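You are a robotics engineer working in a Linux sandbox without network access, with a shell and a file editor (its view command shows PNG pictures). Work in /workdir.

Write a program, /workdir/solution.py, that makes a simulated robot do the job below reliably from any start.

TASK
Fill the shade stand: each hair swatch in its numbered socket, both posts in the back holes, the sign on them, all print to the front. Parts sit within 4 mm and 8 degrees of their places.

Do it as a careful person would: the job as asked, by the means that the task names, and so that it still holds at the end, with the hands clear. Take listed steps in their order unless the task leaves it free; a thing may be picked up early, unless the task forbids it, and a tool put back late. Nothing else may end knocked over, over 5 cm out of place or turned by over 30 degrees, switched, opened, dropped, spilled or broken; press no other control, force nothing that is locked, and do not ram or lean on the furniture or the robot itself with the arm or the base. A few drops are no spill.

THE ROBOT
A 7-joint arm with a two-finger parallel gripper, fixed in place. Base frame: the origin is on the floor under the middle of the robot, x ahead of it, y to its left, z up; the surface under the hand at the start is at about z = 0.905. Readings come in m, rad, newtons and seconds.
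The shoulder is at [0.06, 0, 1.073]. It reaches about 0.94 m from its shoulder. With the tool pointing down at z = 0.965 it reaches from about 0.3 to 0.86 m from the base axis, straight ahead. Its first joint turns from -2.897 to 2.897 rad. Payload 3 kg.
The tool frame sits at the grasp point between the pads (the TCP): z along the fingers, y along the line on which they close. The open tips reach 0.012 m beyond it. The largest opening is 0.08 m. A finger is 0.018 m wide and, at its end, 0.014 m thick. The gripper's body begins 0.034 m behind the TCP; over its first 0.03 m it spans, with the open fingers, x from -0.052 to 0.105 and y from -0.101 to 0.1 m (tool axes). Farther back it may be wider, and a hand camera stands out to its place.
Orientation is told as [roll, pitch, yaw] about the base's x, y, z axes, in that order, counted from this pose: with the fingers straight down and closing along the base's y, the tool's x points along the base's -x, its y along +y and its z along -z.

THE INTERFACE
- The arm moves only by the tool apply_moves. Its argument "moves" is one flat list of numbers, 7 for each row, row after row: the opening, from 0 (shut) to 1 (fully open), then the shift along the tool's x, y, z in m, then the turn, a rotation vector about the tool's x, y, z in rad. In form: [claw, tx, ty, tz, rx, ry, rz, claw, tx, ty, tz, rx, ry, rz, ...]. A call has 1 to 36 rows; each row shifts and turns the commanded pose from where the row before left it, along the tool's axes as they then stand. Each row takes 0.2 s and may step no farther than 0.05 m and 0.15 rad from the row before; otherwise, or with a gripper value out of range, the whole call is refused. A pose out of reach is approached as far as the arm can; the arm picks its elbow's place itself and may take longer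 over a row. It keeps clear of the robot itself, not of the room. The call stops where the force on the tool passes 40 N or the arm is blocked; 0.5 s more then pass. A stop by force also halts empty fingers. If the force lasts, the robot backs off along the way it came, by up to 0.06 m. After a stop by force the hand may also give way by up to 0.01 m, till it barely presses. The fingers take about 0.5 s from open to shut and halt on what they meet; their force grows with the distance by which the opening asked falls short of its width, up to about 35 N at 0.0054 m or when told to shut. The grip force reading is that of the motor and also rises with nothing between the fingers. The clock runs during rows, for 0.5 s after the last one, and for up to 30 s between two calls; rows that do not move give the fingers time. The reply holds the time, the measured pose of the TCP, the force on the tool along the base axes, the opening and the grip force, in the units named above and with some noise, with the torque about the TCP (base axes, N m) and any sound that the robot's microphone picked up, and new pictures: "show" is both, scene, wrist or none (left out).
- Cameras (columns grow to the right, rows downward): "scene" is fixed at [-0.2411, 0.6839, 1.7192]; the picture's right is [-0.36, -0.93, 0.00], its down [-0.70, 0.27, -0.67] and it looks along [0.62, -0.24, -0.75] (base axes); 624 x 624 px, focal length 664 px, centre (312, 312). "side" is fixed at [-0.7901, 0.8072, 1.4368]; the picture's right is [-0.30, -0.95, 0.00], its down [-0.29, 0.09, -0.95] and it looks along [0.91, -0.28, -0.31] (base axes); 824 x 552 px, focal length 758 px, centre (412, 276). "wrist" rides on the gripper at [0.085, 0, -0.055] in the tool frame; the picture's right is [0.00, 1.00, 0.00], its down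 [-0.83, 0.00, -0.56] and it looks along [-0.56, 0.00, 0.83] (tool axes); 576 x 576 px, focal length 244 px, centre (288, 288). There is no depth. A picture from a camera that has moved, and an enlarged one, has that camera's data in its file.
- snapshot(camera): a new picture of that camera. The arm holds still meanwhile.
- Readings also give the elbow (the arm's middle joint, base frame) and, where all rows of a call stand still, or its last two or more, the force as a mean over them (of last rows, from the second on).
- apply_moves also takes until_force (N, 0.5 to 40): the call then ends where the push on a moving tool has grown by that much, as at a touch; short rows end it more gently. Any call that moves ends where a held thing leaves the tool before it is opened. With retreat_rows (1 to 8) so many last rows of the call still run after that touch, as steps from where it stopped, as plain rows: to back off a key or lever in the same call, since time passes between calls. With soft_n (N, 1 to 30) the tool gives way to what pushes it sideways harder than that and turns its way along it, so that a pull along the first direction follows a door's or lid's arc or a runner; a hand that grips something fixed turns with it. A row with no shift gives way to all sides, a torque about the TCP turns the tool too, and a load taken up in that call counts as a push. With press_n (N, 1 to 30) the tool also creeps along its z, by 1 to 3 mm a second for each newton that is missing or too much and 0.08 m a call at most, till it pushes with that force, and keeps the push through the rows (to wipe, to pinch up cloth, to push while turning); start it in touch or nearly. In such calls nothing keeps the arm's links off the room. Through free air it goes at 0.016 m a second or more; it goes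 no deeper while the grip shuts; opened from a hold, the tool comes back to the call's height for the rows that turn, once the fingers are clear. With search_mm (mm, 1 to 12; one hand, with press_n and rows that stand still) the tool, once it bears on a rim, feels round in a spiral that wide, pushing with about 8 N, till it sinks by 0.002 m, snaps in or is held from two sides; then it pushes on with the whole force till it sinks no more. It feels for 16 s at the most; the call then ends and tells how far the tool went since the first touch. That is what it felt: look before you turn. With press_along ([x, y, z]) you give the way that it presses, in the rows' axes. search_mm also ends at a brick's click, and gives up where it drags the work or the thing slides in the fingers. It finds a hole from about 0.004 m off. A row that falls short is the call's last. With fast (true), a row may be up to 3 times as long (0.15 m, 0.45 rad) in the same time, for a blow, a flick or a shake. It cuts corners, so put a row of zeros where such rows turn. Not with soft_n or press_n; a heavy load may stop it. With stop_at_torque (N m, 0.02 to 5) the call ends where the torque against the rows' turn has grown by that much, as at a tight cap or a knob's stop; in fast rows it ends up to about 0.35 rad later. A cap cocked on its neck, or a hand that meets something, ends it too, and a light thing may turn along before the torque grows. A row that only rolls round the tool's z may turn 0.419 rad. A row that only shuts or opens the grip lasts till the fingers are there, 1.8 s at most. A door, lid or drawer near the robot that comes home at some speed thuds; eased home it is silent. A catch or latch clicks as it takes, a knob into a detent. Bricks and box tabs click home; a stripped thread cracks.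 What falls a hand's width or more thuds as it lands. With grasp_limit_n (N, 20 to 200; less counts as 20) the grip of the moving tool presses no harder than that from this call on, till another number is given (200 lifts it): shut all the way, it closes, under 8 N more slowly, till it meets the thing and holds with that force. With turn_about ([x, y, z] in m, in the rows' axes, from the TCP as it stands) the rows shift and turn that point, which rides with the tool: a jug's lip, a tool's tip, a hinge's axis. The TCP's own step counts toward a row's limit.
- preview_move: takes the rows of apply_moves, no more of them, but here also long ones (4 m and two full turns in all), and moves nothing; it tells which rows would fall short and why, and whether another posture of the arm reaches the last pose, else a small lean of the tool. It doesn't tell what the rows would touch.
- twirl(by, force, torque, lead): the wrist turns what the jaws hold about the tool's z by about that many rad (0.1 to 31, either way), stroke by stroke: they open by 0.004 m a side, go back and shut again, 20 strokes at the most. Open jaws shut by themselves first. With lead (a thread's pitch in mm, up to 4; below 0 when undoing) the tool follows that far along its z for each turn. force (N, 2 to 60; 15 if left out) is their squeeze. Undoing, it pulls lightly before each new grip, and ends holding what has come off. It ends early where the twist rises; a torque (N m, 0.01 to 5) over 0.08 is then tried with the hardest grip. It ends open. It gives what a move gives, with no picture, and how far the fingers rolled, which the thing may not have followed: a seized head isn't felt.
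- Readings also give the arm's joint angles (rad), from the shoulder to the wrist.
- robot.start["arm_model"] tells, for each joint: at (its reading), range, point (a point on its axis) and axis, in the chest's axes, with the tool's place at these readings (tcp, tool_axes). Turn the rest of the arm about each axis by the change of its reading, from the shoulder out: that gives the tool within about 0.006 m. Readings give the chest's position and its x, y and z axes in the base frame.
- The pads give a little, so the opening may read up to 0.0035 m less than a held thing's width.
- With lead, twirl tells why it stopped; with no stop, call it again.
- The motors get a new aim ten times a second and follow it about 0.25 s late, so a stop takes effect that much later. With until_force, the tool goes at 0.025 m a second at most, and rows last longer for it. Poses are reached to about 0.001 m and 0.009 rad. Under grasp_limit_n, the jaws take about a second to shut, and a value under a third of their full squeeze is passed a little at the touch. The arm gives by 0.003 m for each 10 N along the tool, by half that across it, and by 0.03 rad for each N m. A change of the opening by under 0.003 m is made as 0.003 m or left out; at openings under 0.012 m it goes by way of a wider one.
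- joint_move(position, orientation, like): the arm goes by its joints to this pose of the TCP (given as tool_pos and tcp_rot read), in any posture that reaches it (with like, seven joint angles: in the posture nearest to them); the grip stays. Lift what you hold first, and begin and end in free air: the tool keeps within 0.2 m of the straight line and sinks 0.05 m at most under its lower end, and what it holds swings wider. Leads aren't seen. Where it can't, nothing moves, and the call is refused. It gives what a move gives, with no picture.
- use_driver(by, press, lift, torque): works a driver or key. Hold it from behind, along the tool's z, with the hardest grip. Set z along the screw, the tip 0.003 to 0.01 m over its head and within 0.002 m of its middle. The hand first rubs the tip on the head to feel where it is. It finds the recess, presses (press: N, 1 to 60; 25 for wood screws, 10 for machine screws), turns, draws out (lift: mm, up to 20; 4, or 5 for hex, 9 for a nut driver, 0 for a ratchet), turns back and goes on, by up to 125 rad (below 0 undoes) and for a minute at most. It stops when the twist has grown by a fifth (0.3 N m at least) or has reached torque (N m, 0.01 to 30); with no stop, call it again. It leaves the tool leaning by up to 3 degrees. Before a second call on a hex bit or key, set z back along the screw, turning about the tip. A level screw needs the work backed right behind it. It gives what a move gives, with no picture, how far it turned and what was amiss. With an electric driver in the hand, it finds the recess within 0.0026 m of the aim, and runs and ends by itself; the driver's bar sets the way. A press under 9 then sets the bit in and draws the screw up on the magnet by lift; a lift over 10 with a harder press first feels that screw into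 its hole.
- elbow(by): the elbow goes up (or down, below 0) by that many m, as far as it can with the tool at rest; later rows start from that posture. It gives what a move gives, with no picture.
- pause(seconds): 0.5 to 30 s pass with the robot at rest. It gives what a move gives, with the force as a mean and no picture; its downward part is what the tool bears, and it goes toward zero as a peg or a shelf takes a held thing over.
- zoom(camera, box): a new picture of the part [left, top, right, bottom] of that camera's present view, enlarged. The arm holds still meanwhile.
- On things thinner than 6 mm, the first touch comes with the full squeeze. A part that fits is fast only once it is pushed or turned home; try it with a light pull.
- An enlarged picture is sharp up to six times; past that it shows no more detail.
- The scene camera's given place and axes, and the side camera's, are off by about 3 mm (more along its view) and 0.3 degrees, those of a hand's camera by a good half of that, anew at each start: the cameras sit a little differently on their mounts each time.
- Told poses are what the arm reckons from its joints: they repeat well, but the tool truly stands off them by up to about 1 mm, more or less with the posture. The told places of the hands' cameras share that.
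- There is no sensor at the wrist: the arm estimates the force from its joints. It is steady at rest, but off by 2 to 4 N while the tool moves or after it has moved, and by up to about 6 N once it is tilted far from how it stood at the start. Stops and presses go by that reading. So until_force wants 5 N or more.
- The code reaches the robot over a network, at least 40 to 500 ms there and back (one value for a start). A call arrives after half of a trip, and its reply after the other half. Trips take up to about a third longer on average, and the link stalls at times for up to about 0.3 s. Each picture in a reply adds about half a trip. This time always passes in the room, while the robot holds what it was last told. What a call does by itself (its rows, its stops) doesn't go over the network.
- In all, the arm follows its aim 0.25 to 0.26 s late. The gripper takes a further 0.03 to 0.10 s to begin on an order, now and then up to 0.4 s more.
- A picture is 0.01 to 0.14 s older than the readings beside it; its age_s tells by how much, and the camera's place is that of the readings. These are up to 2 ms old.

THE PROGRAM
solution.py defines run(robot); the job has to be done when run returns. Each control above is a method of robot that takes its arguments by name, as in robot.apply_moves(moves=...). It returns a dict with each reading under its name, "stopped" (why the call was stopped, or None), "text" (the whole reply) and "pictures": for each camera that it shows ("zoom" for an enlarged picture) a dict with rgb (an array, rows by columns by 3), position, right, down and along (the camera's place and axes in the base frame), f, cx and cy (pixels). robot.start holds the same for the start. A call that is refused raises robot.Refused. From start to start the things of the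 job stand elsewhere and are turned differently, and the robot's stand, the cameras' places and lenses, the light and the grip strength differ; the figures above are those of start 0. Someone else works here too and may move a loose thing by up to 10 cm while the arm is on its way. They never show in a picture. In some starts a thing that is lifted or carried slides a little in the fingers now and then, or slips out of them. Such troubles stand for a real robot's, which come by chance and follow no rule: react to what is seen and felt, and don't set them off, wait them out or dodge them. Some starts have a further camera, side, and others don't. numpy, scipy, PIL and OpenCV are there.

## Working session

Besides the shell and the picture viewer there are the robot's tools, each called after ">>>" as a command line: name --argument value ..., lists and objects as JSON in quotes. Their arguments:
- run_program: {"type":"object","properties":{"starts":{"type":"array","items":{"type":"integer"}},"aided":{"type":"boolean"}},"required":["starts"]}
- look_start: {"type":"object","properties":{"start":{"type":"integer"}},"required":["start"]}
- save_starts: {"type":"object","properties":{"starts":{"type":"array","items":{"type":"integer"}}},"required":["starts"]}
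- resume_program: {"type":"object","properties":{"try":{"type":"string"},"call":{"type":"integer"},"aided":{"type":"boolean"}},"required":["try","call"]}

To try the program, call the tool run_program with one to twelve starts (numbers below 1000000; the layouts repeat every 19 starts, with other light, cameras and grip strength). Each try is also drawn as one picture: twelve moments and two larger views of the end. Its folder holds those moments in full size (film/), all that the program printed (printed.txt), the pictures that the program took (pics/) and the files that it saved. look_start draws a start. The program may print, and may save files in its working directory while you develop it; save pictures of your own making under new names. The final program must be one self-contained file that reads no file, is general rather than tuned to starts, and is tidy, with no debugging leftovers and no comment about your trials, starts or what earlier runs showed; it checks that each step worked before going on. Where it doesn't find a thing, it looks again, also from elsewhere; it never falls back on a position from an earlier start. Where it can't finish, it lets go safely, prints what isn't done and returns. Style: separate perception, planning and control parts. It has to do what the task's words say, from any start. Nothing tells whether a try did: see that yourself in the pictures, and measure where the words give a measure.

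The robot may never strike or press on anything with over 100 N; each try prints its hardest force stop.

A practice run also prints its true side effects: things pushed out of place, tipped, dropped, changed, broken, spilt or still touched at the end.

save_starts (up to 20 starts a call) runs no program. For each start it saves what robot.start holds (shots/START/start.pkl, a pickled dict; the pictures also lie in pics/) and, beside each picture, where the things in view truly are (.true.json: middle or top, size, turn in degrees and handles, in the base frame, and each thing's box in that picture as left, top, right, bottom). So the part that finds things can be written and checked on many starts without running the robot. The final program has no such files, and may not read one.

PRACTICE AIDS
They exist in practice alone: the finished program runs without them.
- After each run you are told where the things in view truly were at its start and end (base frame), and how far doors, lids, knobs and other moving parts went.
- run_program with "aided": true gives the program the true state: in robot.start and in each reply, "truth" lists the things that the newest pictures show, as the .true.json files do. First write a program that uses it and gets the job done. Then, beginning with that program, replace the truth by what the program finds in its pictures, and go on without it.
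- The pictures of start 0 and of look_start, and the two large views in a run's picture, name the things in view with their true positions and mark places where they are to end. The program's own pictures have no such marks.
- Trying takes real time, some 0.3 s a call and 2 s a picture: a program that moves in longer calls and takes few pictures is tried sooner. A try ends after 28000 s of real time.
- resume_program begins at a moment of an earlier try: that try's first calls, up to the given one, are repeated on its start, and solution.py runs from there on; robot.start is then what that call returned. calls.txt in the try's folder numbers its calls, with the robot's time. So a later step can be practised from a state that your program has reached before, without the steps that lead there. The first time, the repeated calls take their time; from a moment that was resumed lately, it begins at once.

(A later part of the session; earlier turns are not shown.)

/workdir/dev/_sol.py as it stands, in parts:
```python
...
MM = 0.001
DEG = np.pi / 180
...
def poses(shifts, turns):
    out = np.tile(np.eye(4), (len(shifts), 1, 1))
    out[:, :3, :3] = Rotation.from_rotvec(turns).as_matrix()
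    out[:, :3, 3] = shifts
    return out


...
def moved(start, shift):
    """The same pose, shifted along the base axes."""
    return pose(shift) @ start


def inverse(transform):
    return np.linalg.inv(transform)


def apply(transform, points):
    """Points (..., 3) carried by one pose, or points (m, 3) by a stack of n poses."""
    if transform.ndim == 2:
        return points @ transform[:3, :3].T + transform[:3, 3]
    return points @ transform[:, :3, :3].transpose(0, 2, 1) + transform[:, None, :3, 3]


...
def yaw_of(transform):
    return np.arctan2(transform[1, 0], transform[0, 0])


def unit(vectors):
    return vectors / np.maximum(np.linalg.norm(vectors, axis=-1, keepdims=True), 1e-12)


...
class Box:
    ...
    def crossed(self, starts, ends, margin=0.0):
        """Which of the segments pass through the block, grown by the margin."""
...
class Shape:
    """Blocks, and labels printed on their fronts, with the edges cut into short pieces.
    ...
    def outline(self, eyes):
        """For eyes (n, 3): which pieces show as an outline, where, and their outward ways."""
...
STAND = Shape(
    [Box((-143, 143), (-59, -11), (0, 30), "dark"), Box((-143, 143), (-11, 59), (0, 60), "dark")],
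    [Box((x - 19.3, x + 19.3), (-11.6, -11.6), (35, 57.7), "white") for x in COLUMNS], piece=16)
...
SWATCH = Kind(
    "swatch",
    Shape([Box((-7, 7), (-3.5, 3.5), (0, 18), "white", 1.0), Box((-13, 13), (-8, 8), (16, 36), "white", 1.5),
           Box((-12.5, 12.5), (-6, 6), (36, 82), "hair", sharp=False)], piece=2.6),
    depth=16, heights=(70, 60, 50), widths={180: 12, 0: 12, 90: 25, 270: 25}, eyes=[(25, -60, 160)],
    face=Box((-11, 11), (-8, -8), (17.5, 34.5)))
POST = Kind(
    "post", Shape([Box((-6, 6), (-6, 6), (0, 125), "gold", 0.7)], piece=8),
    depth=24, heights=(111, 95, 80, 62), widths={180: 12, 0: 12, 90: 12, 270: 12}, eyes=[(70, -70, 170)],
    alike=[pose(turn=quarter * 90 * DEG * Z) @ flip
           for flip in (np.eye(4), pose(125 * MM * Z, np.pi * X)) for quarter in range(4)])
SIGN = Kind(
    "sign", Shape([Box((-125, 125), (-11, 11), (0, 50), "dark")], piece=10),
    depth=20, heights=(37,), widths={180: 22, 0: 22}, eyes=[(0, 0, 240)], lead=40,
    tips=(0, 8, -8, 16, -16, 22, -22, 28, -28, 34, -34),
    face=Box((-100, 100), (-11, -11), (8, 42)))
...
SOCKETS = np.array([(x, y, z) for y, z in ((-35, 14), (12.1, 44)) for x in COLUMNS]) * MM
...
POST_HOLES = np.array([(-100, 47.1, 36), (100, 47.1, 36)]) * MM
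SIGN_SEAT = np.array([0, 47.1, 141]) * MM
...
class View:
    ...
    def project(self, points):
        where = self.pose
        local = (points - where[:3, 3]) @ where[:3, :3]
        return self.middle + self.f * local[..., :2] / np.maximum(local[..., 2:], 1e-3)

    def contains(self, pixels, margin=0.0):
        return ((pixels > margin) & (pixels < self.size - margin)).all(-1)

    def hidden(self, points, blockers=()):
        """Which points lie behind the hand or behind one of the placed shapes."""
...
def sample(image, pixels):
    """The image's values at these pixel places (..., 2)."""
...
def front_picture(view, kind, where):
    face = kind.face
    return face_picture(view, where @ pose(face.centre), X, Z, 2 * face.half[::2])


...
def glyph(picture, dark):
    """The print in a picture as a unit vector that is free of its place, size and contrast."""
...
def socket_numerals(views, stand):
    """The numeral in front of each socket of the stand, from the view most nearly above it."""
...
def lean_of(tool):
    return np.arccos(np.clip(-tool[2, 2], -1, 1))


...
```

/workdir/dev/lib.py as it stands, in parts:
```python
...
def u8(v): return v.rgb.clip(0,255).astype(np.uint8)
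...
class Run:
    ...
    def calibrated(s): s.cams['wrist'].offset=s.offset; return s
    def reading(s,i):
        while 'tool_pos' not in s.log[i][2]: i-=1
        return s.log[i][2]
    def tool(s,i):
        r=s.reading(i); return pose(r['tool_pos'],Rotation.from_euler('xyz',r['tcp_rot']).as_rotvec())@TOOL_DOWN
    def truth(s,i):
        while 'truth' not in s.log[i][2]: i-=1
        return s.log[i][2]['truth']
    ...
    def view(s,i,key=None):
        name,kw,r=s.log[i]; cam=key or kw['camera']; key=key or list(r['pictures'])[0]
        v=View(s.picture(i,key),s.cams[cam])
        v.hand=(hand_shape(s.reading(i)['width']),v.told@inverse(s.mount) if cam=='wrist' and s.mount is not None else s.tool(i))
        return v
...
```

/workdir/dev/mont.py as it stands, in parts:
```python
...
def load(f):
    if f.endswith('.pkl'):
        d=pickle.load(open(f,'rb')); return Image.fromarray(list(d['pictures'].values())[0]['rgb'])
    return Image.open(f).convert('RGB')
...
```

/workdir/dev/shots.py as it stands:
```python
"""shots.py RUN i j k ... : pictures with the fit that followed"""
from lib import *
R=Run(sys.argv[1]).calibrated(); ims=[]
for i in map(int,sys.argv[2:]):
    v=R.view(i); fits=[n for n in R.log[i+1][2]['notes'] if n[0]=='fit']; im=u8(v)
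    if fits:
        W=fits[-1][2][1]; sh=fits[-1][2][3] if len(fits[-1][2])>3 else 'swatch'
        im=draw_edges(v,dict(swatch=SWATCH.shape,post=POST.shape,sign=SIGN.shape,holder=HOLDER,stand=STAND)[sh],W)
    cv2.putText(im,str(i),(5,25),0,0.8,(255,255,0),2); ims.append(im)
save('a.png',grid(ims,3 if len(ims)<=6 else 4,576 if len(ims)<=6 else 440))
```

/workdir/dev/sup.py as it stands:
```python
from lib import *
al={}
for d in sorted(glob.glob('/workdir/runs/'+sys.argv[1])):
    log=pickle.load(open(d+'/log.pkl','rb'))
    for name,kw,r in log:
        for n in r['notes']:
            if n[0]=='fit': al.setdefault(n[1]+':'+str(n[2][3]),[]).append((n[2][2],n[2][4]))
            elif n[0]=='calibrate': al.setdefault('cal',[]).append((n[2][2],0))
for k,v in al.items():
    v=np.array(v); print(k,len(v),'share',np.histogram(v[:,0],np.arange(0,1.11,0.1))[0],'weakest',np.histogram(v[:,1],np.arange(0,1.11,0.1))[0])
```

View /workdir/v/a.png

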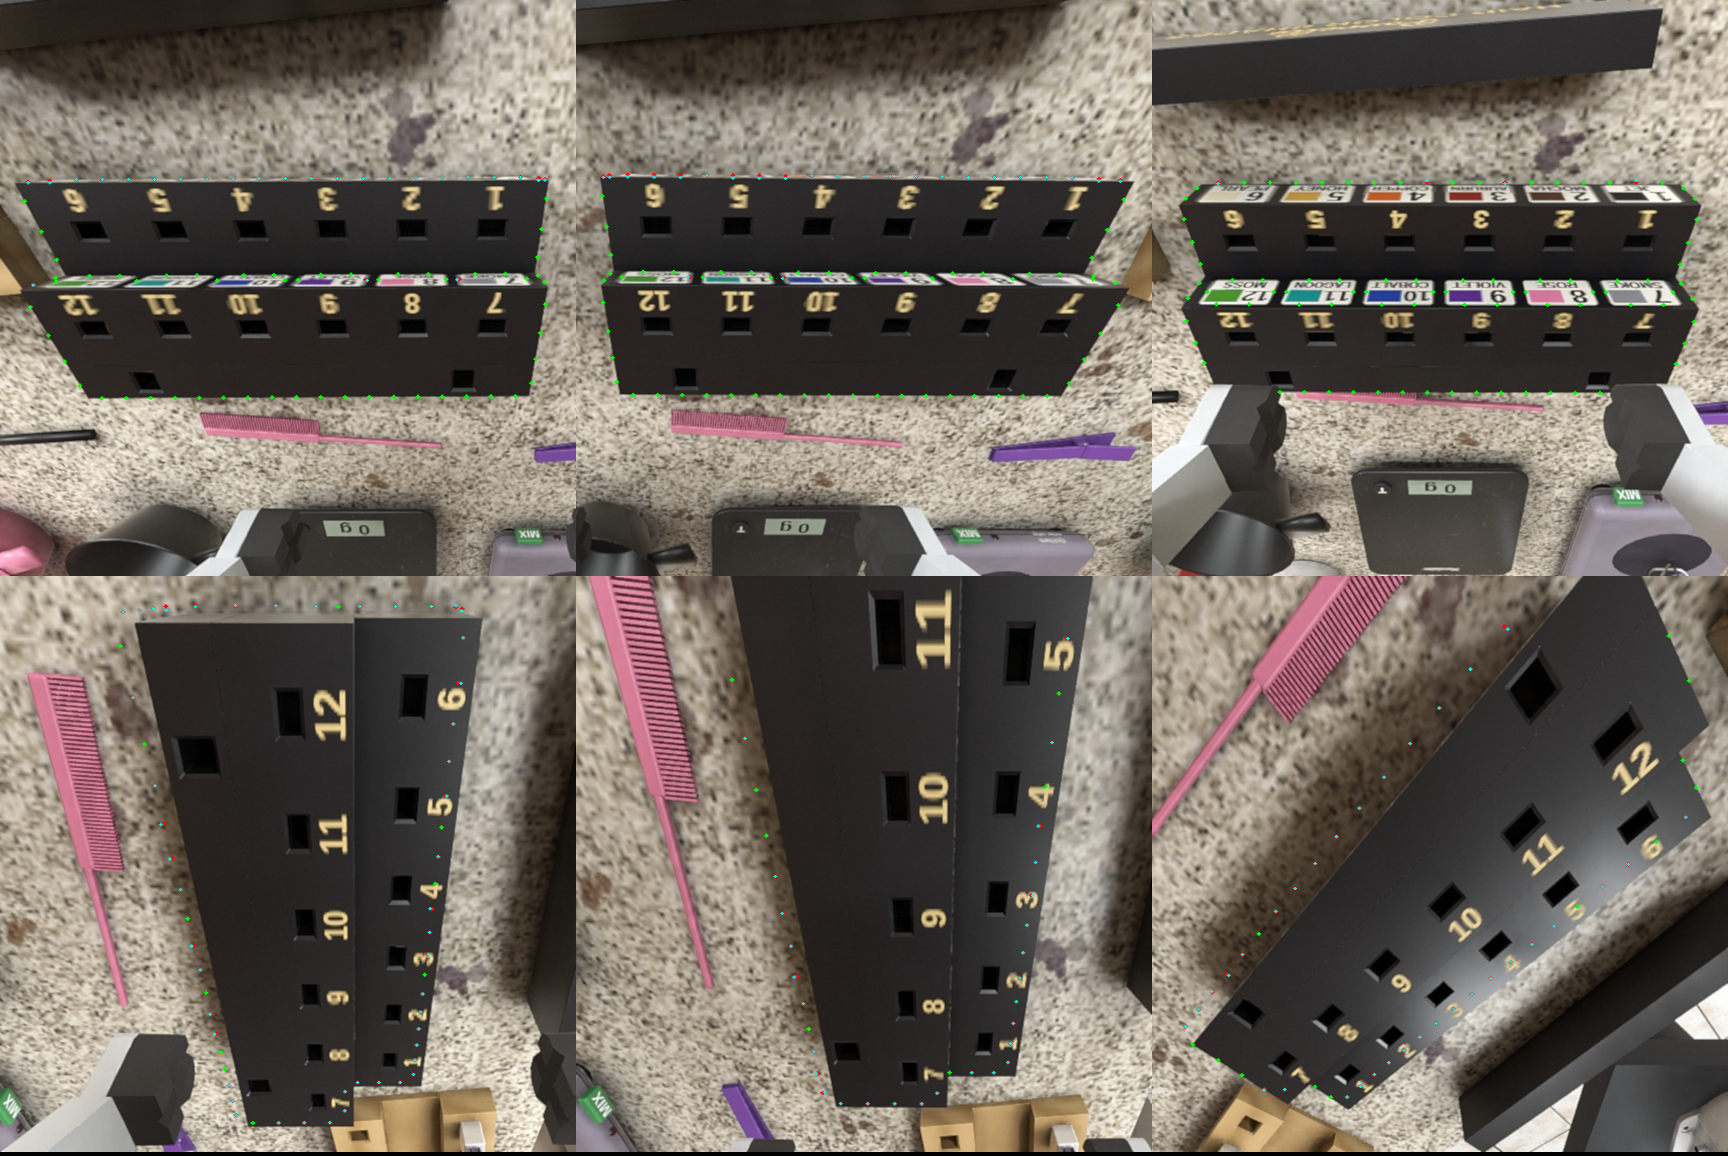

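```bash
cd /workdir/dev && python tl.py 010_start12 366 381 | cut -c1-190; python tl.py 010_start2 310 330 | cut -c1-170
```

```text
366 preview would fall short: row 1, 2 (row 1: the arm would meet the robot's body; short by 0.049 m and 0.209 rad; anothe
367 preview would fall short: row 1, 2 (row 1: the arm would meet the robot's body; short by 0.041 m and 0.07 rad; another
368 preview would fall short: row 1, 2 (row 1: the arm would meet the robot's body; short by 0.02 m and 0.0 rad; another p
369 preview would fall short: row 1, 2 (row 1: the arm would meet the robot's body; short by 0.041 m and 0.105 rad; anothe
370 preview would fall short: row 1, 2 (row 1: the arm would meet the robot's body; short by 0.025 m and 0.175 rad; anothe
371 preview would fall short: row 1, 2 (row 1: the arm would meet the robot's body; short by 0.04 m and 0.244 rad; another
372 preview would fall short: row 1, 2 (row 1: the arm would meet the robot's body; short by 0.022 m and 0.0 rad; another 
373 preview would fall short: row 1, 2 (row 1: the arm would meet the robot's body; short by 0.046 m and 0.209 rad; anothe
374 preview would fall short: row 1, 2 (row 1: the arm would meet the robot's body; short by 0.026 m and 0.0 rad; another 
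375 preview would fall short: row 1, 2 (row 1: the arm would meet the robot's body; short by 0.034 m and 0.262 rad; anothe
376 preview would fall short: row 2 (row 2: the arm would meet the robot's body; short by 0.054 m and 0.401 rad; another p
377 preview would fall short: row 1, 2 (row 1: the arm would meet the robot's body; short by 0.046 m and 0.279 rad; anothe
378 preview would fall short: row 1, 2 (row 1: the arm would meet the robot's body; short by 0.023 m and 0.14 rad; another
379 preview would fall short: row 1, 2 (row 1: the arm would meet the robot's body; short by 0.025 m and 0.052 rad; anothe
380  end
      fit measure_in_hand [ 1.1 -0.3  0. ] [-0.1 -0.4  0.1] 1.0 at [101.4  46.9  36.2]
310 set_opening 1  [ 99.2  46.2 146. ] lean 0 w 36.0 F 3 
311  4  [ 99.4  46.1 177.7] lean 0 w 36.0 F 2 
313 confirm/view/go 16  [-357.9 -114.1  184.5] lean 0 w 36.0 F 2 
314 confirm/view zoom
      fit confirm [-1.   1.3 -0.2] [0.3 0.3 5.4] 0.93 at [-370.1  -39.8    5. ]
316 go 4  [-370.   -40.   150.8] lean 0 w 36.0 F 2 
317 take 7 {'until_force': 9} [-368.9  -40.3  115.6] lean 0 w 36.0 F 2 
318 take 1  [-368.9  -40.3  115.8] lean 0 w 36.0 F 2 
319 take/set_opening 1  [-368.8  -40.4  115.8] lean 0 w 12.0 F 2 
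320 carry 14  [-369.8  -40.4  252.4] lean 1 w 11.0 F 3 
321 measure_in_hand zoom
      fit measure_in_hand [-0.2 -0.2 -0. ] [-0.4  0.1  0. ] 0.85 at [-371.5  -41.3  141.6]
322 carry 16  [-100.2   47.1  250.6] lean 0 w 11.0 F 2 
323 measure_in_hand zoom
      fit measure_in_hand [-0.6  0.1  0. ] [ 0.1  0.2 -0. ] 0.85 at [-102.2   47.1  139.9]
324 carry 7  [-99.3  46.5 181. ] lean 0 w 11.0 F 3 
325 insert/measure_in_hand zoom
      fit measure_in_hand [ 1.  -0.1 -0.4] [-0.2 -0.3  0. ] 0.77 at [-99.2  47.   69.9]
326 insert 3  [-100.3   47.3  176.5] lean 1 w 11.0 F 3 
327 insert 2  [-99.2  46.8 172.7] lean 1 w 11.0 F 3 
328 insert 15 {'until_force': 15} [-100.3   46.6  167.8] lean 1 w 11.0 F 3 stopped in row 9: the force on the tool changed by as much as was asked; the commanded pose now
329 insert/press_down 10 {'press_n': 14} [-99.9  46.8 167.8] lean 1 w 11.0 F 12 
330 insert/press_down 10 {'press_n': 14, 'search_mm': 3} [-102.9   46.3  166.4] lean 1 w 11.0 F 7 
```

```bash
cd /workdir/dev && python tl.py 010_start2 330 345 | cut -c1-230;  python tl.py 010_start12 338 346 | cut -c1-250; python - <<'E'
from lib import *
R=Run('010_start12')
for i in (341,342,343,356): print(i,R.log[i][2].get('text'),R.reading(i)['joint angles'], R.tool(i)[:3,3])
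R=Run('010_start2'); print(R.log[330][2]['text'][-500:])
E
```

```text
330 insert/press_down 10 {'press_n': 14, 'search_mm': 3} [-102.9   46.3  166.4] lean 1 w 11.0 F 7 
331 insert/measure_in_hand zoom
      fit measure_in_hand [ 0.7 -0.2 -0.1] [-0.2 -0.3 -0. ] 0.91 at [-101.9   47.1   55.2]
332 insert/carry 4  [-103.    46.5  177.2] lean 1 w 11.0 F 4 
333 insert/measure_in_hand zoom
      fit measure_in_hand [ 1.  -0.2  0.2] [-0.1 -0.5 -0. ] 0.88 at [-101.2   47.1   66.2]
334 insert 2  [-100.7   46.5  175.4] lean 1 w 11.0 F 3 
335 insert 2  [-99.8  46.9 173.6] lean 1 w 11.0 F 3 
336 insert 16 {'until_force': 15} [-99.7  47.1 166.4] lean 1 w 11.0 F 2 stopped in row 10: the force on the tool changed by as much as was asked; the commanded pose now lie
337 insert/press_down 10 {'press_n': 14} [-100.1   47.3  166.3] lean 1 w 11.0 F 14 
338 insert/press_down 10 {'press_n': 14, 'search_mm': 3} [-102.9   46.5  164.8] lean 1 w 11.0 F 10 
339 insert/measure_in_hand zoom
      fit measure_in_hand [ 0.6 -0.1 -0.4] [-0.2 -0.3  0. ] 0.83 at [-100.9   47.2   53.4]
340 insert/carry 5  [-103.8   46.5  175.8] lean 1 w 11.0 F 3 
341 set_opening 1  [-103.9   46.5  176.1] lean 1 w 36.0 F 3 
342  2  [-103.8   46.1  236.1] lean 1 w 36.0 F 3 
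344 search/view/go 12  [-104.4  112.   245.8] lean 0 w 36.0 F 2 
345 search/view snapshot
339 confirm/view/go 13  [  9.3 -26.6 210.6] lean 0 w 35.9 F 4 
340 confirm/view zoom
      fit confirm [ 0.  -0.1  0.1] [0. 0. 0.] 0.65 at [  26.2 -110.    -0. ]
341 preview would fall short: row 2, 3, 4 (row 2: the arm would meet the robot's body; short by 0.038 m and 0.332 rad; ano
342 preview would fall short: row 2, 3, 4 (row 2: the arm would meet the robot's body; short by 0.035 m and 0.297 rad; ano
343 preview would fall short: row 2, 3, 4 (row 2: the arm would meet the robot's body; short by 0.041 m and 0.367 rad; ano
344 preview would fall short: row 1, 2 (row 1: the arm would meet the robot's body; short by 0.031 m and 0.279 rad; anothe
345 preview would fall short: row 2, 3, 4 (row 2: the arm would meet the robot's body; short by 0.016 m and 0.157 rad; ano
346 preview would fall short: row 2, 3, 4 (row 2: the arm would meet the robot's body; short by 0.044 m and 0.401 rad; ano
341 would fall short: row 2, 3, 4 (row 2: the arm would meet the robot's body; short by 0.038 m and 0.332 rad; another posture of the arm reaches the last pose) [2.627, 0.553, -1.883, 2.073, 0.552, 1.295, -0.45] [0.362 0.419 1.113]
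342 would fall short: row 2, 3, 4 (row 2: the arm would meet the robot's body; short by 0.035 m and 0.297 rad; another posture of the arm reaches the last pose) [2.627, 0.553, -1.883, 2.073, 0.552, 1.295, -0.45] [0.362 0.419 1.113]
343 would fall short: row 2, 3, 4 (row 2: the arm would meet the robot's body; short by 0.041 m and 0.367 rad; another posture of the arm reaches the last pose) [2.627, 0.553, -1.883, 2.073, 0.552, 1.295, -0.45] [0.362 0.419 1.113]
356 would fall short: row 1, 2 (row 1: the arm would meet the robot's body; short by 0.031 m and 0.0 rad; another posture of the arm reaches the last pose) [2.623, 0.682, -1.997, 2.056, 0.618, 1.44, -0.351] [0.361 0.394 1.149]
 1.0691]
tcp_rot: [-0.012, 0.007, 2.335]
contact_force: [1.7, -0.9, 6.8]
mean force: [1.52, -0.77, 7.38]
torque: [-0.11, 0.35, 0.19]
width: 0.011
gripper_force: 39.5
joint angles: [0.62, 0.173, 0.436, 1.874, -0.093, 1.103, -1.244]
elbow: [0.1441, 0.103, 1.3709]
joints allow a turn about the tool's z of: [3.316, -2.443]
the tool went since the first touch: [-0.0023, 0.0018, -0.0017]
chest position: [-0.0003, 0.0, 1.073]
chest axes: [[1.0, 0.0, 0.0001], [0.0, 1.0, 0.0002], [-0.0001, -0.0002, 1.0]]
```

```bash
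cd /workdir/dev && cat > k23.py <<'E'
from lib import *
R=Run('010_start2').calibrated(); st=R.stand
for i in R.shots:
    if 318<i<346:
        T=R.tool(i)
        for t in R.truth(i):
            if 'post' in t['name'] and abs(apply(inverse(st),np.array(t['centre']))[0]+0.1)<0.3 and apply(inverse(st),np.array(t['centre']))[0]<0:
                print(i,(apply(inverse(st),np.array(t['centre']))/MM).round(1),(apply(inverse(T),np.array(t['centre']))/MM).round(1),t.get('tilt'),t['yaw'],round(yaw_of(T)/DEG,1),(apply(inverse(st),T[:3,3])/MM).round(1), (inverse(st)@T)[:3,2].round(3))
E
python k23.py; python shots.py 010_start2 314 321 325 331 333 339
```

```text
321 [-370.6  -41.2  185.3] [-0.4  0.4 67.1] 1 -20.0 -19.6 [-369.8  -40.4  252.4] [-0.009 -0.003 -1.   ]
323 [-100.5   46.7  183.3] [-0.   0.5 67.3] 0 -45.0 -45.0 [-100.2   47.1  250.6] [-0.004  0.001 -1.   ]
325 [-99.8  46.  114.3] [-0.9  1.  66.7] 0 -45.0 -44.9 [-99.3  46.5 181. ] [ 0.005  0.007 -1.   ]
331 [-101.9   46.7  101.3] [ 0.5  0.4 65.1] 1 -46.0 -46.2 [-102.9   46.3  166.4] [ 0.007  0.012 -1.   ]
333 [-101.9   46.7  111.3] [ 0.7  0.6 65.9] 1 -45.0 -45.2 [-103.    46.5  177.2] [ 0.005  0.012 -1.   ]
339 [-101.9   46.7  101.3] [ 0.9  0.7 63.5] 2 -46.0 -46.0 [-102.9   46.5  164.8] [ 0.002  0.014 -1.   ]
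345 [-99.8  46.  100.3] [ 66.6  -4.9 145.2] 0 -46.0 -135.4 [-104.4  112.   245.8] [ 0.001  0.004 -1.   ]
```

View /workdir/v/a.png

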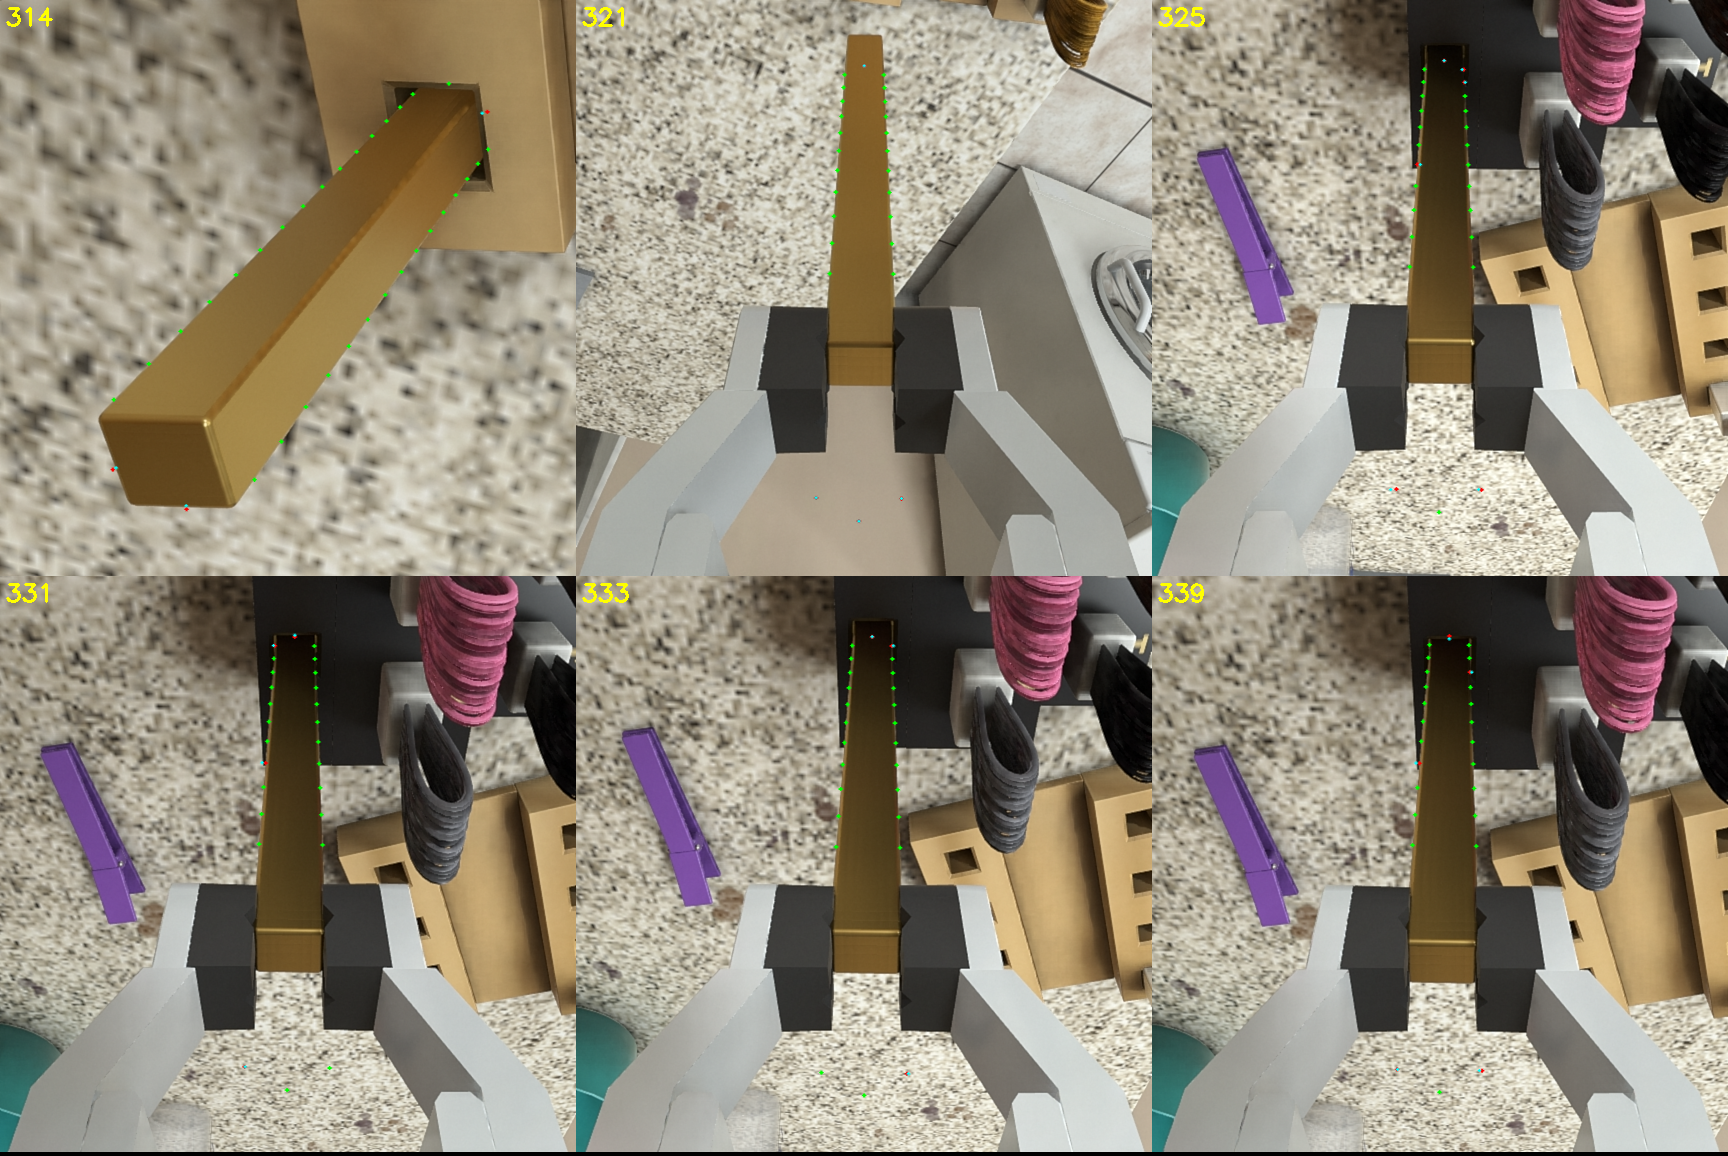

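```bash
cd /workdir/dev && cat > slides.py <<'E'
"""true slides: change of the part's centre in the tool frame since the grasp"""
from lib import *
for d in sorted(sum((glob.glob('/workdir/runs/'+g) for g in sys.argv[1:]),[])):
    R=Run(d); out=[]; n=0; known={}
    name=None
    for i,(nm,kw,r) in enumerate(R.log):
        if nm=='apply_moves' and 'take' in r['who'] and 'set_opening' in r['who'] and kw['moves'][0]==0:
            T=R.tool(i); c=[(np.linalg.norm(np.array(t['centre'])-T[:3,3]),k) for k,t in known.items()]
            if not c: continue
            key=min(c)[1]; name=known[key]['name']; ref=apply(inverse(T),np.array(known[key]['centre']))/MM; n+=1; last=ref; first=True
        for t in r.get('truth',[]) if nm in('zoom','snapshot','start') else []:
            if 'holder' in t['name'] or 'stand' in t['name']: continue
            known[t['name']+(str(int(apply(inverse(R.stand),np.array(t['centre']))[0]>0)) if 'post' in t['name'] and R.stand is not None else '')]=t
        if name and nm=='zoom' and any(w in r['who'] for w in ('measure_in_hand','watch')):
            T=R.tool(i); ts=[t for t in r['truth'] if t['name']==name]
            if not ts: continue
            t=min(ts,key=lambda t:np.linalg.norm(np.array(t['centre'])-T[:3,3])); now=apply(inverse(T),np.array(t['centre']))/MM
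            if np.linalg.norm(now-last)>2.4 and not (first and 'sign' in name and 'post' not in name): out.append(f"{i} {name[:9]} {(now-last).round(0)} tilt {t.get('tilt')} {'/'.join(r['who'][2:3])}")
            last=now; first=False
    print(os.path.basename(d),n,'; '.join(out))
E
python slides.py '008*' '009*' '010*' | grep -v ' 0 $'
```

```text
008_start6 14 216 grey hair [-4. -0. -1.] tilt 3 measure_in_hand
009_start1 8 
009_start14 14 
009_start7 15 107 black hai [-0.  0.  3.] tilt 0 measure_in_hand; 332 green hai [-0.  0.  3.] tilt 0 look
009_start8 13 
010_start0 15 
010_start10 15 
010_start11 15 
010_start12 14 
010_start13 13 
010_start2 14 321 gold sign [ 0. -0. 21.] tilt 1 look; 339 gold sign [ 0.  0. -2.] tilt 2 measure_in_hand
010_start3 12 
010_start4 15 325 gold sign [ 1. -2. -1.] tilt 1 look
010_start5 14 
010_start9 15 
```

```bash
cd /workdir/dev && cat > k24.py <<'E'
from lib import *
rows=[]
for d in sorted(glob.glob('/workdir/runs/009*')+glob.glob('/workdir/runs/010*')):
    R=Run(d); st=R.stand
    if st is None or d.endswith('010_start3'): continue
    j3=[r['joint angles'][2] for _,_,r in R.log if 'joint angles' in r]
    print(os.path.basename(d),'j3',np.round(np.percentile(j3,[0,50,100]),2),end='; ')
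    kin=None
    for i,(nm,kw,r) in enumerate(R.log):
        for n in r['notes']:
            if n[0]=='fit' and n[1]=='measure_in_hand':
                T=R.tool(i-1)
                if kin is None: kin=inverse(T)@n[2][0]; pushed=False; hard=0; kind=n[2][3]
                if not pushed: fitted=inverse(T)@n[2][1]
        if nm=='apply_moves' and 'insert' in r['who'] and 'until_force' in kw: pushed=True; first=R.tool(i-1)
        if nm=='apply_moves' and 'press_n' in kw: hard=max(hard,1+('search_mm' in kw))
        if nm=='apply_moves' and 'set_opening' in r['who'] and kw['moves'][0]>0 and kin is not None:
            T=R.tool(i-1); a=apply(inverse(st),(T@kin)[:3,3]); b=apply(inverse(st),(T@fitted)[:3,3])
            G=np.r_[SOCKETS,POST_HOLES,[SIGN_SEAT]]; g=G[np.linalg.norm(G-b,axis=1).argmin()]
            if np.linalg.norm(g-b)<5*MM: rows.append((kind,round(lean_of(T)/DEG/10)*10,(a-g)/MM,(b-g)/MM,hard))
            kin=None
print()
for key in sorted({r[:2] for r in rows}):
    rs=[r for r in rows if r[:2]==key]; a=np.array([r[2] for r in rs]); b=np.array([r[3] for r in rs])
    print(key,len(rs),'kin',a.mean(0).round(1),a.std(0).round(1),'fit',b.mean(0).round(1),b.std(0).round(1),np.bincount([r[4] for r in rs],minlength=3))
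E
python k24.py
```

```text
009_start1 j3 [-0.54 -0.03  0.7 ]; 009_start14 j3 [-0.24  0.17  0.45]; 009_start7 j3 [-0.78  0.07  0.63]; 009_start8 j3 [-0.98 -0.38  0.42]; 010_start0 j3 [-0.2   0.19  0.61]; 010_start10 j3 [-1.4  -0.2   0.24]; 010_start11 j3 [-0.95 -0.14  0.53]; 010_start12 j3 [-2.   -0.95  0.11]; 010_start13 j3 [-1.03 -0.61  0.14]; 010_start2 j3 [-1.06 -0.06  0.63]; 010_start4 j3 [-0.81  0.3   0.76]; 010_start5 j3 [-2.11 -0.89 -0.07]; 010_start9 j3 [-0.6  -0.33  0.39]; 
('post', 0) 19 kin [-0.9  0.3 -0.1] [0.8 0.6 0.4] fit [-0.   0.2  0.2] [0.5 0.3 0.3] [19  0  0]
('post', 10) 2 kin [-0.3  0.2  0.1] [0.1 0.2 0.1] fit [0.5 0.3 0.3] [0.2 0.1 0.2] [2 0 0]
('post', 20) 1 kin [-0.9 -0.8 -0.4] [0. 0. 0.] fit [-0.2  0.2  0. ] [0. 0. 0.] [1 0 0]
('post', 30) 1 kin [-1.5  1.   0.6] [0. 0. 0.] fit [ 0.7  0.4 -0.6] [0. 0. 0.] [1 0 0]
('sign', 0) 12 kin [ 0.3  0.5 -0.8] [0.7 0.5 1.5] fit [-0.2  0.3 -0.6] [0.2 0.4 0.8] [12  0  0]
('swatch', 0) 105 kin [-0.2  0.3 -0.2] [0.5 0.8 0.4] fit [0.2 0.2 1. ] [0.4 0.5 0.5] [88 15  2]
('swatch', 10) 13 kin [-0.5  0.6 -0.4] [0.5 0.7 0.2] fit [-0.1  0.5  1.1] [0.4 0.5 0.3] [10  1  2]
('swatch', 20) 12 kin [-0.1  0.3 -0.3] [0.4 0.8 0.3] fit [0.2 0.2 0.9] [0.2 0.3 0.3] [11  1  0]
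('swatch', 40) 9 kin [ 1.   0.8 -0.1] [0.7 0.6 0.2] fit [-1.3  0.2  0.1] [1.1 0.4 0.4] [2 3 4]
('swatch', 50) 1 kin [ 0.2 -0.6 -0.1] [0. 0. 0.] fit [-0.3 -0.2 -0.3] [0. 0. 0.] [1 0 0]
```

```bash
cd /workdir/dev && cat > mkheld.py <<'E'
"""collect in-hand pictures with their true pose"""
from lib import *
SH=dict(swatch=SWATCH,post=POST,sign=SIGN)
out=[]
for d in sorted(sum((glob.glob('/workdir/runs/'+g) for g in sys.argv[1:]),[])):
    R=Run(d)
    if R.stand is None or d.endswith('010_start3'): continue
    R.calibrated(); kin=None; k=0
    for i,(nm,kw,r) in enumerate(R.log):
        if nm=='apply_moves' and 'take' in r['who']: kin=None; k=0
        if nm=='zoom' and 'measure_in_hand' in r['who']:
            n=[n for n in R.log[i+1][2]['notes'] if n[0]=='fit'][0]; T=R.tool(i); kind=n[2][3]
            if kin is None: kin=inverse(T)@n[2][0]
            c=apply(T@kin,SH[kind].shape.centre); ts=[t for t in r['truth'] if 'holder' not in t['name'] and 'stand' not in t['name']]
            if not ts: continue
            t=min(ts,key=lambda t:np.linalg.norm(np.array(t['centre'])-c)); dz=c[2]-(t['centre'][2]+R.stand[2,3]-0.905)
            v=R.view(i); v.rgb=u8(v); out.append(dict(run=os.path.basename(d),i=i,k=k,kind=kind,view=v,tool=T,held=kin,dz=dz,stand=R.stand,name=t['name'])); k+=1
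print(len(out)); pickle.dump(out,open('/workdir/held.pkl','wb'))
E
python mkheld.py '009_start7' '009_start14' '009_start1' '010_start2' '010_start0' '010_start9' '010_start13'; ls -la /workdir/held.pkl
cat > k25.py <<'E'
from lib import *
SH=dict(swatch=SWATCH.shape,post=Shape(POST.shape.boxes,piece=3.5),sign=Shape(SIGN.shape.boxes,piece=4))
def contour_score(view, shape, candidates, blockers=(), step=0.8*MM):
    eyes = np.einsum("nji,nj->ni", candidates[:, :3, :3], view.eye - candidates[:, :3, 3])
    shown, points, outward = shape.outline(eyes)
    shown &= shape.sharp
    which, piece = np.nonzero(shown)
    eyes, points, outward = eyes[which], points[shown], outward[shown]
    beside = points + outward * step
    free = np.ones(len(which), bool)
    for box in shape.boxes:
        free &= ~box.crossed(eyes, 2*beside - eyes if box.sharp else beside, -0.2*MM)
    local = points[:, None, None] + outward[:, None, None] * np.array([-3, -1, 1])[:, None, None] * step + shape.half[piece, None, None] * np.array([-0.67, 0, 0.67])[:, None]
    world = np.einsum("nij,nabj->nabi", candidates[which, :3, :3], local) + candidates[which, None, None, :3, 3]
    pixels = view.project(world)
    free &= view.contains(pixels[:, 2, 1], 2) & ~view.hidden(world[:, 2, 1], blockers)
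    if 'log' not in view.maps: view.maps['log'] = np.log(cv2.GaussianBlur(view.rgb, (0,0), 1.0) + 25)
    inner, outer = np.linalg.norm(np.diff(sample(view.maps['log'], pixels), axis=1), axis=-1).mean(-1).T
    evidence = (outer - inner) / (outer + inner + C) - B
    weights = np.maximum(np.concatenate([outward, -outward], 1), 0) ** 2 * free[:, None]
    sums = np.zeros((2, len(candidates), 6))
    np.add.at(sums[0], which, weights * evidence[:, None]); np.add.at(sums[1], which, weights)
    return (sums[0] / (sums[1] + SL)).sum(1)
def cands(tool, held):
    down = unit(-Z + tool[:3,1]*tool[2,1])
    S_, A_ = [a.ravel() for a in np.meshgrid(np.arange(-30, 31, 1.0), np.arange(-12, 13, 2.0))]
    return poses(tool[:3,3] + S_[:,None]*MM*down, A_[:,None]*DEG*tool[:3,1]) @ moved(tool@held, -tool[:3,3]), S_, A_
C,B,SL=0.15,0.2,2.0
if __name__=='__main__':
    D=pickle.load(open('/workdir/held.pkl','rb')); res=[]; t0=time.time()
    for e in D:
        if e['k']==0 and e['kind']=='sign': continue
        v=e['view']; v.rgb=v.rgb.astype(np.float32); cs,S_,A_=cands(e['tool'],e['held'])
        sc=contour_score(v,SH[e['kind']],cs,[(STAND,e['stand'])]); v.rgb=None; v.maps={}
        s0=e['dz']/MM; near=(abs(S_-s0)<2.6)&(abs(A_)<3); far=(abs(S_-s0)>4)|(abs(A_)>5); b=sc.argmax()
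        res.append((e['kind'],min(e['k'],3),sc[near].max(),sc[far].max(),S_[b]-s0,A_[b],e['run'],e['i']))
    print(time.time()-t0)
    for key in sorted({r[:2] for r in res}):
        a=np.array([r[2:6] for r in res if r[:2]==key]); print(key,len(a),'true',np.percentile(a[:,0],[0,10,50]).round(2),'margin',np.percentile(a[:,0]-a[:,1],[0,10,50]).round(2),'wrong',int((a[:,0]<a[:,1]).sum()))
    print([(r[6][4:],r[7],r[0],round(r[4]),r[5],round(r[2]-r[3],2)) for r in res if r[2]<r[3]][:30])
E
python k25.py
```

```text
374
-rw-r--r-- 1 agent agent 372646489 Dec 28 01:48 /workdir/held.pkl
59.7577862739563
('post', 0) 13 true [0.62 1.3  1.56] margin [-0.31 -0.06  0.18] wrong 3
('post', 1) 13 true [0.6  1.09 1.46] margin [-0.31 -0.28 -0.05] wrong 7
('post', 2) 13 true [0.44 0.79 1.16] margin [-0.76 -0.37 -0.22] wrong 9
('post', 3) 15 true [0.36 0.63 1.03] margin [-0.81 -0.68 -0.36] wrong 15
('sign', 1) 7 true [0.43 0.72 1.2 ] margin [-0.19 -0.08  0.67] wrong 2
('sign', 2) 7 true [0.79 0.8  1.14] margin [0.15 0.25 0.65] wrong 0
('sign', 3) 7 true [0.55 0.72 1.44] margin [-0.05  0.15  0.39] wrong 1
('swatch', 0) 73 true [-0.36  0.16  0.66] margin [-0.66 -0.39  0.02] wrong 33
('swatch', 1) 73 true [-0.05  0.56  1.26] margin [-0.37 -0.09  0.13] wrong 15
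('swatch', 2) 73 true [0.2  0.73 1.4 ] margin [-0.4  -0.2   0.13] wrong 15
('swatch', 3) 73 true [-1.05  0.24  1.02] margin [-1.41 -0.22  0.11] wrong 19
[('start1', 130, 'swatch', 14, np.float64(-12.0), np.float64(-0.21)), ('start1', 132, 'swatch', 29, np.float64(-8.0), np.float64(-0.22)), ('start1', 134, 'swatch', 14, np.float64(-12.0), np.float64(-0.39)), ('start1', 138, 'swatch', 5, np.float64(-12.0), np.float64(-0.53)), ('start1', 150, 'swatch', 16, np.float64(-10.0), np.float64(-0.01)), ('start1', 230, 'swatch', 7, np.float64(-6.0), np.float64(-0.05)), ('start1', 250, 'post', 7, np.float64(-2.0), np.float64(-0.07)), ('start1', 254, 'post', 0, np.float64(-10.0), np.float64(-0.19)), ('start1', 258, 'post', 1, np.float64(-12.0), np.float64(-0.66)), ('start1', 272, 'sign', 5, np.float64(0.0), np.float64(-0.19)), ('start1', 278, 'sign', 5, np.float64(0.0), np.float64(-0.05)), ('start14', 60, 'swatch', 29, np.float64(-8.0), np.float64(-0.37)), ('start14', 62, 'swatch', 15, np.float64(-12.0), np.float64(-0.38)), ('start14', 67, 'swatch', 21, np.float64(-12.0), np.float64(-0.36)), ('start14', 96, 'swatch', 13, np.float64(-8.0), np.float64(-0.37)), ('start14', 136, 'swatch', 4, np.float64(-2.0), np.float64(-0.01)), ('start14', 144, 'swatch', 2, np.float64(-4.0), np.float64(-0.0)), ('start14', 197, 'swatch', 8, np.float64(0.0), np.float64(-0.08)), ('start14', 199, 'swatch', 3, np.float64(-12.0), np.float64(-0.01)), ('start14', 201, 'swatch', 10, np.float64(-12.0), np.float64(-0.18)), ('start14', 206, 'swatch', 9, np.float64(-8.0), np.float64(-0.12)), ('start14', 259, 'swatch', 9, np.float64(-8.0), np.float64(-0.5)), ('start14', 301, 'post', 0, np.float64(-10.0), np.float64(-0.2)), ('start14', 303, 'post', 1, np.float64(-8.0), np.float64(-0.12)), ('start14', 307, 'post', 1, np.float64(-12.0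), np.float64(-0.22)), ('start14', 319, 'post', 6, np.float64(-2.0), np.float64(-0.02)), ('start14', 321, 'post', 6, np.float64(-2.0), np.float64(-0.05)), ('start14', 323, 'post', 6, np.float64(-2.0), np.float64(-0.22)), ('start14', 327, 'post', 6, np.float64(-12.0), np.float64(-0.25)), ('start14', 341, 'sign', 3, np.float64(2.0), np.float64(-0.0))]
```

```bash
cd /workdir/dev && cat > k26.py <<'E'
import k25
from k25 import *
def cands(tool, held):
    down = unit(-Z + tool[:3,1]*tool[2,1]); S_=np.arange(-26, 26.1, 0.5)
    return poses(S_[:,None]*MM*down, np.zeros((len(S_),3))) @ tool@held, S_
D=pickle.load(open('/workdir/held.pkl','rb'))
def test(step,show=False):
    res=[]
    for e in D:
        if e['k']==0 and e['kind']=='sign': continue
        v=copy.copy(e['view']); v.maps={}; v.rgb=v.rgb.astype(np.float32); cs,S_=cands(e['tool'],e['held'])
        sc=contour_score(v,SH[e['kind']],cs,[(STAND,e['stand'])],step)
        s0=e['dz']/MM; near=(abs(S_-s0)<2.6); far=(abs(S_-s0)>4)&(abs(S_-s0)<26); b=sc.argmax()
        res.append((e['kind'],min(e['k'],3),sc[near].max(),sc[far].max(),S_[b]-s0,e['run'],e['i']))
    for key in sorted({r[:2] for r in res}):
        a=np.array([r[2:5] for r in res if r[:2]==key]); print(key,len(a),'true',np.percentile(a[:,0],[0,10,50]).round(2),'margin',np.percentile(a[:,0]-a[:,1],[0,10,50]).round(2),'wrong',int((a[:,0]<a[:,1]).sum()))
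    if show: print([(r[5],r[6],r[0],round(r[4]),float(round(r[2]-r[3],2))) for r in res if r[2]<r[3]][:40])
if __name__=='__main__':
    test(0.5*MM,True)
E
python k26.py
```

```text
('post', 0) 13 true [0.09 0.52 0.99] margin [0.29 0.43 0.54] wrong 0
('post', 1) 13 true [0.15 0.3  0.82] margin [0.09 0.15 0.52] wrong 0
('post', 2) 13 true [0.05 0.11 0.7 ] margin [0.29 0.33 0.5 ] wrong 0
('post', 3) 15 true [-0.27 -0.05  0.62] margin [-0.07  0.08  0.19] wrong 1
('sign', 1) 7 true [-0.32  0.11  0.83] margin [-0.51 -0.26  0.6 ] wrong 2
('sign', 2) 7 true [-0.24  0.08  0.68] margin [-0.06 -0.01  0.32] wrong 1
('sign', 3) 7 true [-0.02  0.36  0.95] margin [-0.52 -0.37  0.44] wrong 2
('swatch', 0) 73 true [-0.39 -0.16  0.41] margin [-0.37 -0.08  0.31] wrong 11
('swatch', 1) 73 true [-0.34  0.04  1.  ] margin [-0.47 -0.02  0.68] wrong 9
('swatch', 2) 73 true [-0.09  0.13  1.2 ] margin [-0.19  0.13  0.82] wrong 3
('swatch', 3) 73 true [-0.61 -0.2   0.72] margin [-0.86 -0.36  0.25] wrong 25
[('009_start1', 130, 'swatch', 11, -0.05), ('009_start1', 132, 'swatch', 10, -0.17), ('009_start1', 138, 'swatch', 10, -0.58), ('009_start1', 170, 'swatch', 12, -0.09), ('009_start1', 272, 'sign', -3, -0.51), ('009_start1', 278, 'sign', 4, -0.52), ('009_start14', 60, 'swatch', 11, -0.0), ('009_start14', 67, 'swatch', 18, -0.47), ('009_start14', 96, 'swatch', 16, -0.23), ('009_start14', 104, 'swatch', 18, -0.05), ('009_start14', 124, 'swatch', 18, -0.32), ('009_start14', 144, 'swatch', 18, -0.35), ('009_start14', 165, 'swatch', 17, -0.37), ('009_start14', 197, 'swatch', 15, -0.12), ('009_start14', 206, 'swatch', 19, -0.07), ('009_start14', 227, 'swatch', 10, -0.16), ('009_start14', 341, 'sign', 4, -0.09), ('009_start7', 103, 'swatch', 8, -0.37), ('009_start7', 131, 'swatch', 18, -0.02), ('009_start7',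 152, 'swatch', 17, -0.86), ('009_start7', 173, 'swatch', 18, -0.22), ('009_start7', 187, 'swatch', 14, -0.29), ('009_start7', 248, 'swatch', 19, -0.15), ('009_start7', 255, 'swatch', 19, -0.4), ('009_start7', 287, 'swatch', 12, -0.11), ('009_start7', 289, 'swatch', 24, -0.47), ('009_start7', 297, 'swatch', 19, -0.61), ('009_start7', 309, 'swatch', -5, -0.11), ('009_start7', 318, 'swatch', 17, -0.27), ('009_start7', 330, 'swatch', 22, -0.11), ('010_start0', 66, 'swatch', 18, -0.14), ('010_start0', 165, 'swatch', 19, -0.07), ('010_start0', 181, 'swatch', -9, -0.01), ('010_start0', 211, 'swatch', 6, -0.04), ('010_start0', 283, 'swatch', 15, -0.28), ('010_start13', 80, 'swatch', 12, -0.15), ('010_start13', 87, 'swatch', 17, -0.5), ('010_start13', 183, 'swatch', 18, -0.19), ('010_start13', 187, 'swatch', 18, -0.29), ('010_start13', 201, 'swatch', 17, -0.08)]
```

```bash
cd /workdir/dev && python sup.py '010_start[!3]*' ; cat > k27.py <<'E'
from lib import *
for d in sorted(glob.glob('/workdir/runs/010*')):
    R=Run(d).calibrated(); 
    if d.endswith('t3'): continue
    num=socket_numerals([R.view(i) for i in R.shots[1:3]],R.stand); fr=[]
    for i in R.shots:
        for n in R.log[i+1][2]['notes']:
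            if n[0]=='fit' and n[1]=='read_holder' and n[2][3]=='swatch' and n[2][2]>0.5: fr.append(front_picture(R.view(i),SWATCH,n[2][1]))
    Lk=np.array([glyph(f,True) for f in fr])@np.array(num).T; a,b=linear_sum_assignment(-Lk)
    best=Lk[a,b]; M=Lk.copy(); M[a,b]=-1
    con=[ (lambda lo,hi:(hi-lo)/(hi+25))(*np.percentile(cv2.GaussianBlur(f,(0,0),1.5),(4,96))) for f in fr]
    g=[round(float(np.percentile(R.view(i).rgb.mean(-1),75))) for i in R.shots[:12]]
    print(os.path.basename(d),len(fr),'likeness',best.min().round(2),'margin',(best-M.max(1)).min().round(2),'contrast',np.min(con).round(2),g)
E
python k27.py
```

```text
find_stand:stand 9 share [0 0 0 0 0 0 0 9 0 0 0] weakest [0 0 0 0 0 6 3 0 0 0 0]
cal 9 share [0 0 0 0 0 0 0 5 4 0 0] weakest [9 0 0 0 0 0 0 0 0 0 0]
measure_holder:holder 36 share [ 0  0  0  0  0  1  6  5  4 20  0] weakest [ 0  0  0  1  9  0  2  4 12  8  0]
read_holder:swatch 144 share [36  0  0  0  0  0  0  1  8 42 57] weakest [36  0  0  0  0  0  1  6 11 60 30]
read_holder:post 36 share [ 0  2 10  6  0  0  0  0  1  9  8] weakest [ 0  2 12  5  0  0  0  0  1 14  2]
confirm:sign 18 share [ 0  0  0  0  0  0 15  3  0  0  0] weakest [ 0  0  0  0  0  7 11  0  0  0  0]
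confirm:swatch 108 share [ 0  1  1  0  0  0  0  0  5 38 63] weakest [ 1  0  1  0  0  0  0  7 17 39 43]
measure_in_hand:swatch 404 share [  1   1   0   1   3  12  36  57  48  68 177] weakest [  2   1   1   9  17  27  53  38  32 128  96]
confirm:post 18 share [0 0 0 0 0 0 0 0 1 8 9] weakest [ 0  0  4  0  0  2  1  0  0 11  0]
measure_in_hand:post 74 share [ 0  0  0  0  0  0  0  5 11 33 25] weakest [ 0  2  1  2  1  0  0  7  8 36 17]
measure_in_hand:sign 32 share [ 0  0  0  0  0  0  0  1 12  1 18] weakest [ 1  0  4  0  4  1  3  0  1  7 11]
010_start0 12 likeness 0.24 margin -0.08 contrast 0.57 [167, 149, 153, 151, 151, 131, 141, 148, 185, 182, 181, 172]
010_start10 12 likeness 0.17 margin -0.0 contrast 0.64 [233, 192, 198, 209, 199, 189, 171, 241, 234, 250, 236, 234]
010_start11 12 likeness 0.14 margin -0.1 contrast 0.56 [146, 130, 143, 158, 160, 141, 137, 161, 167, 209, 189, 188]
010_start12 12 likeness 0.17 margin -0.02 contrast 0.71 [183, 161, 169, 165, 146, 148, 135, 179, 196, 223, 197, 199]
010_start13 12 likeness 0.21 margin -0.16 contrast 0.68 [165, 158, 183, 165, 156, 154, 145, 180, 181, 220, 205, 194]
010_start2 12 likeness 0.52 margin 0.07 contrast 0.67 [161, 154, 151, 168, 170, 151, 155, 176, 188, 221, 203, 223]
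010_start4 12 likeness 0.39 margin 0.01 contrast 0.66 [160, 138, 153, 160, 157, 144, 145, 176, 184, 193, 188, 192]
010_start5 12 likeness 0.58 margin 0.04 contrast 0.65 [163, 140, 146, 175, 136, 147, 138, 181, 202, 176, 169, 172]
010_start9 12 likeness 0.2 margin 0.0 contrast 0.71 [183, 165, 179, 156, 172, 164, 142, 197, 215, 223, 207, 214]
```

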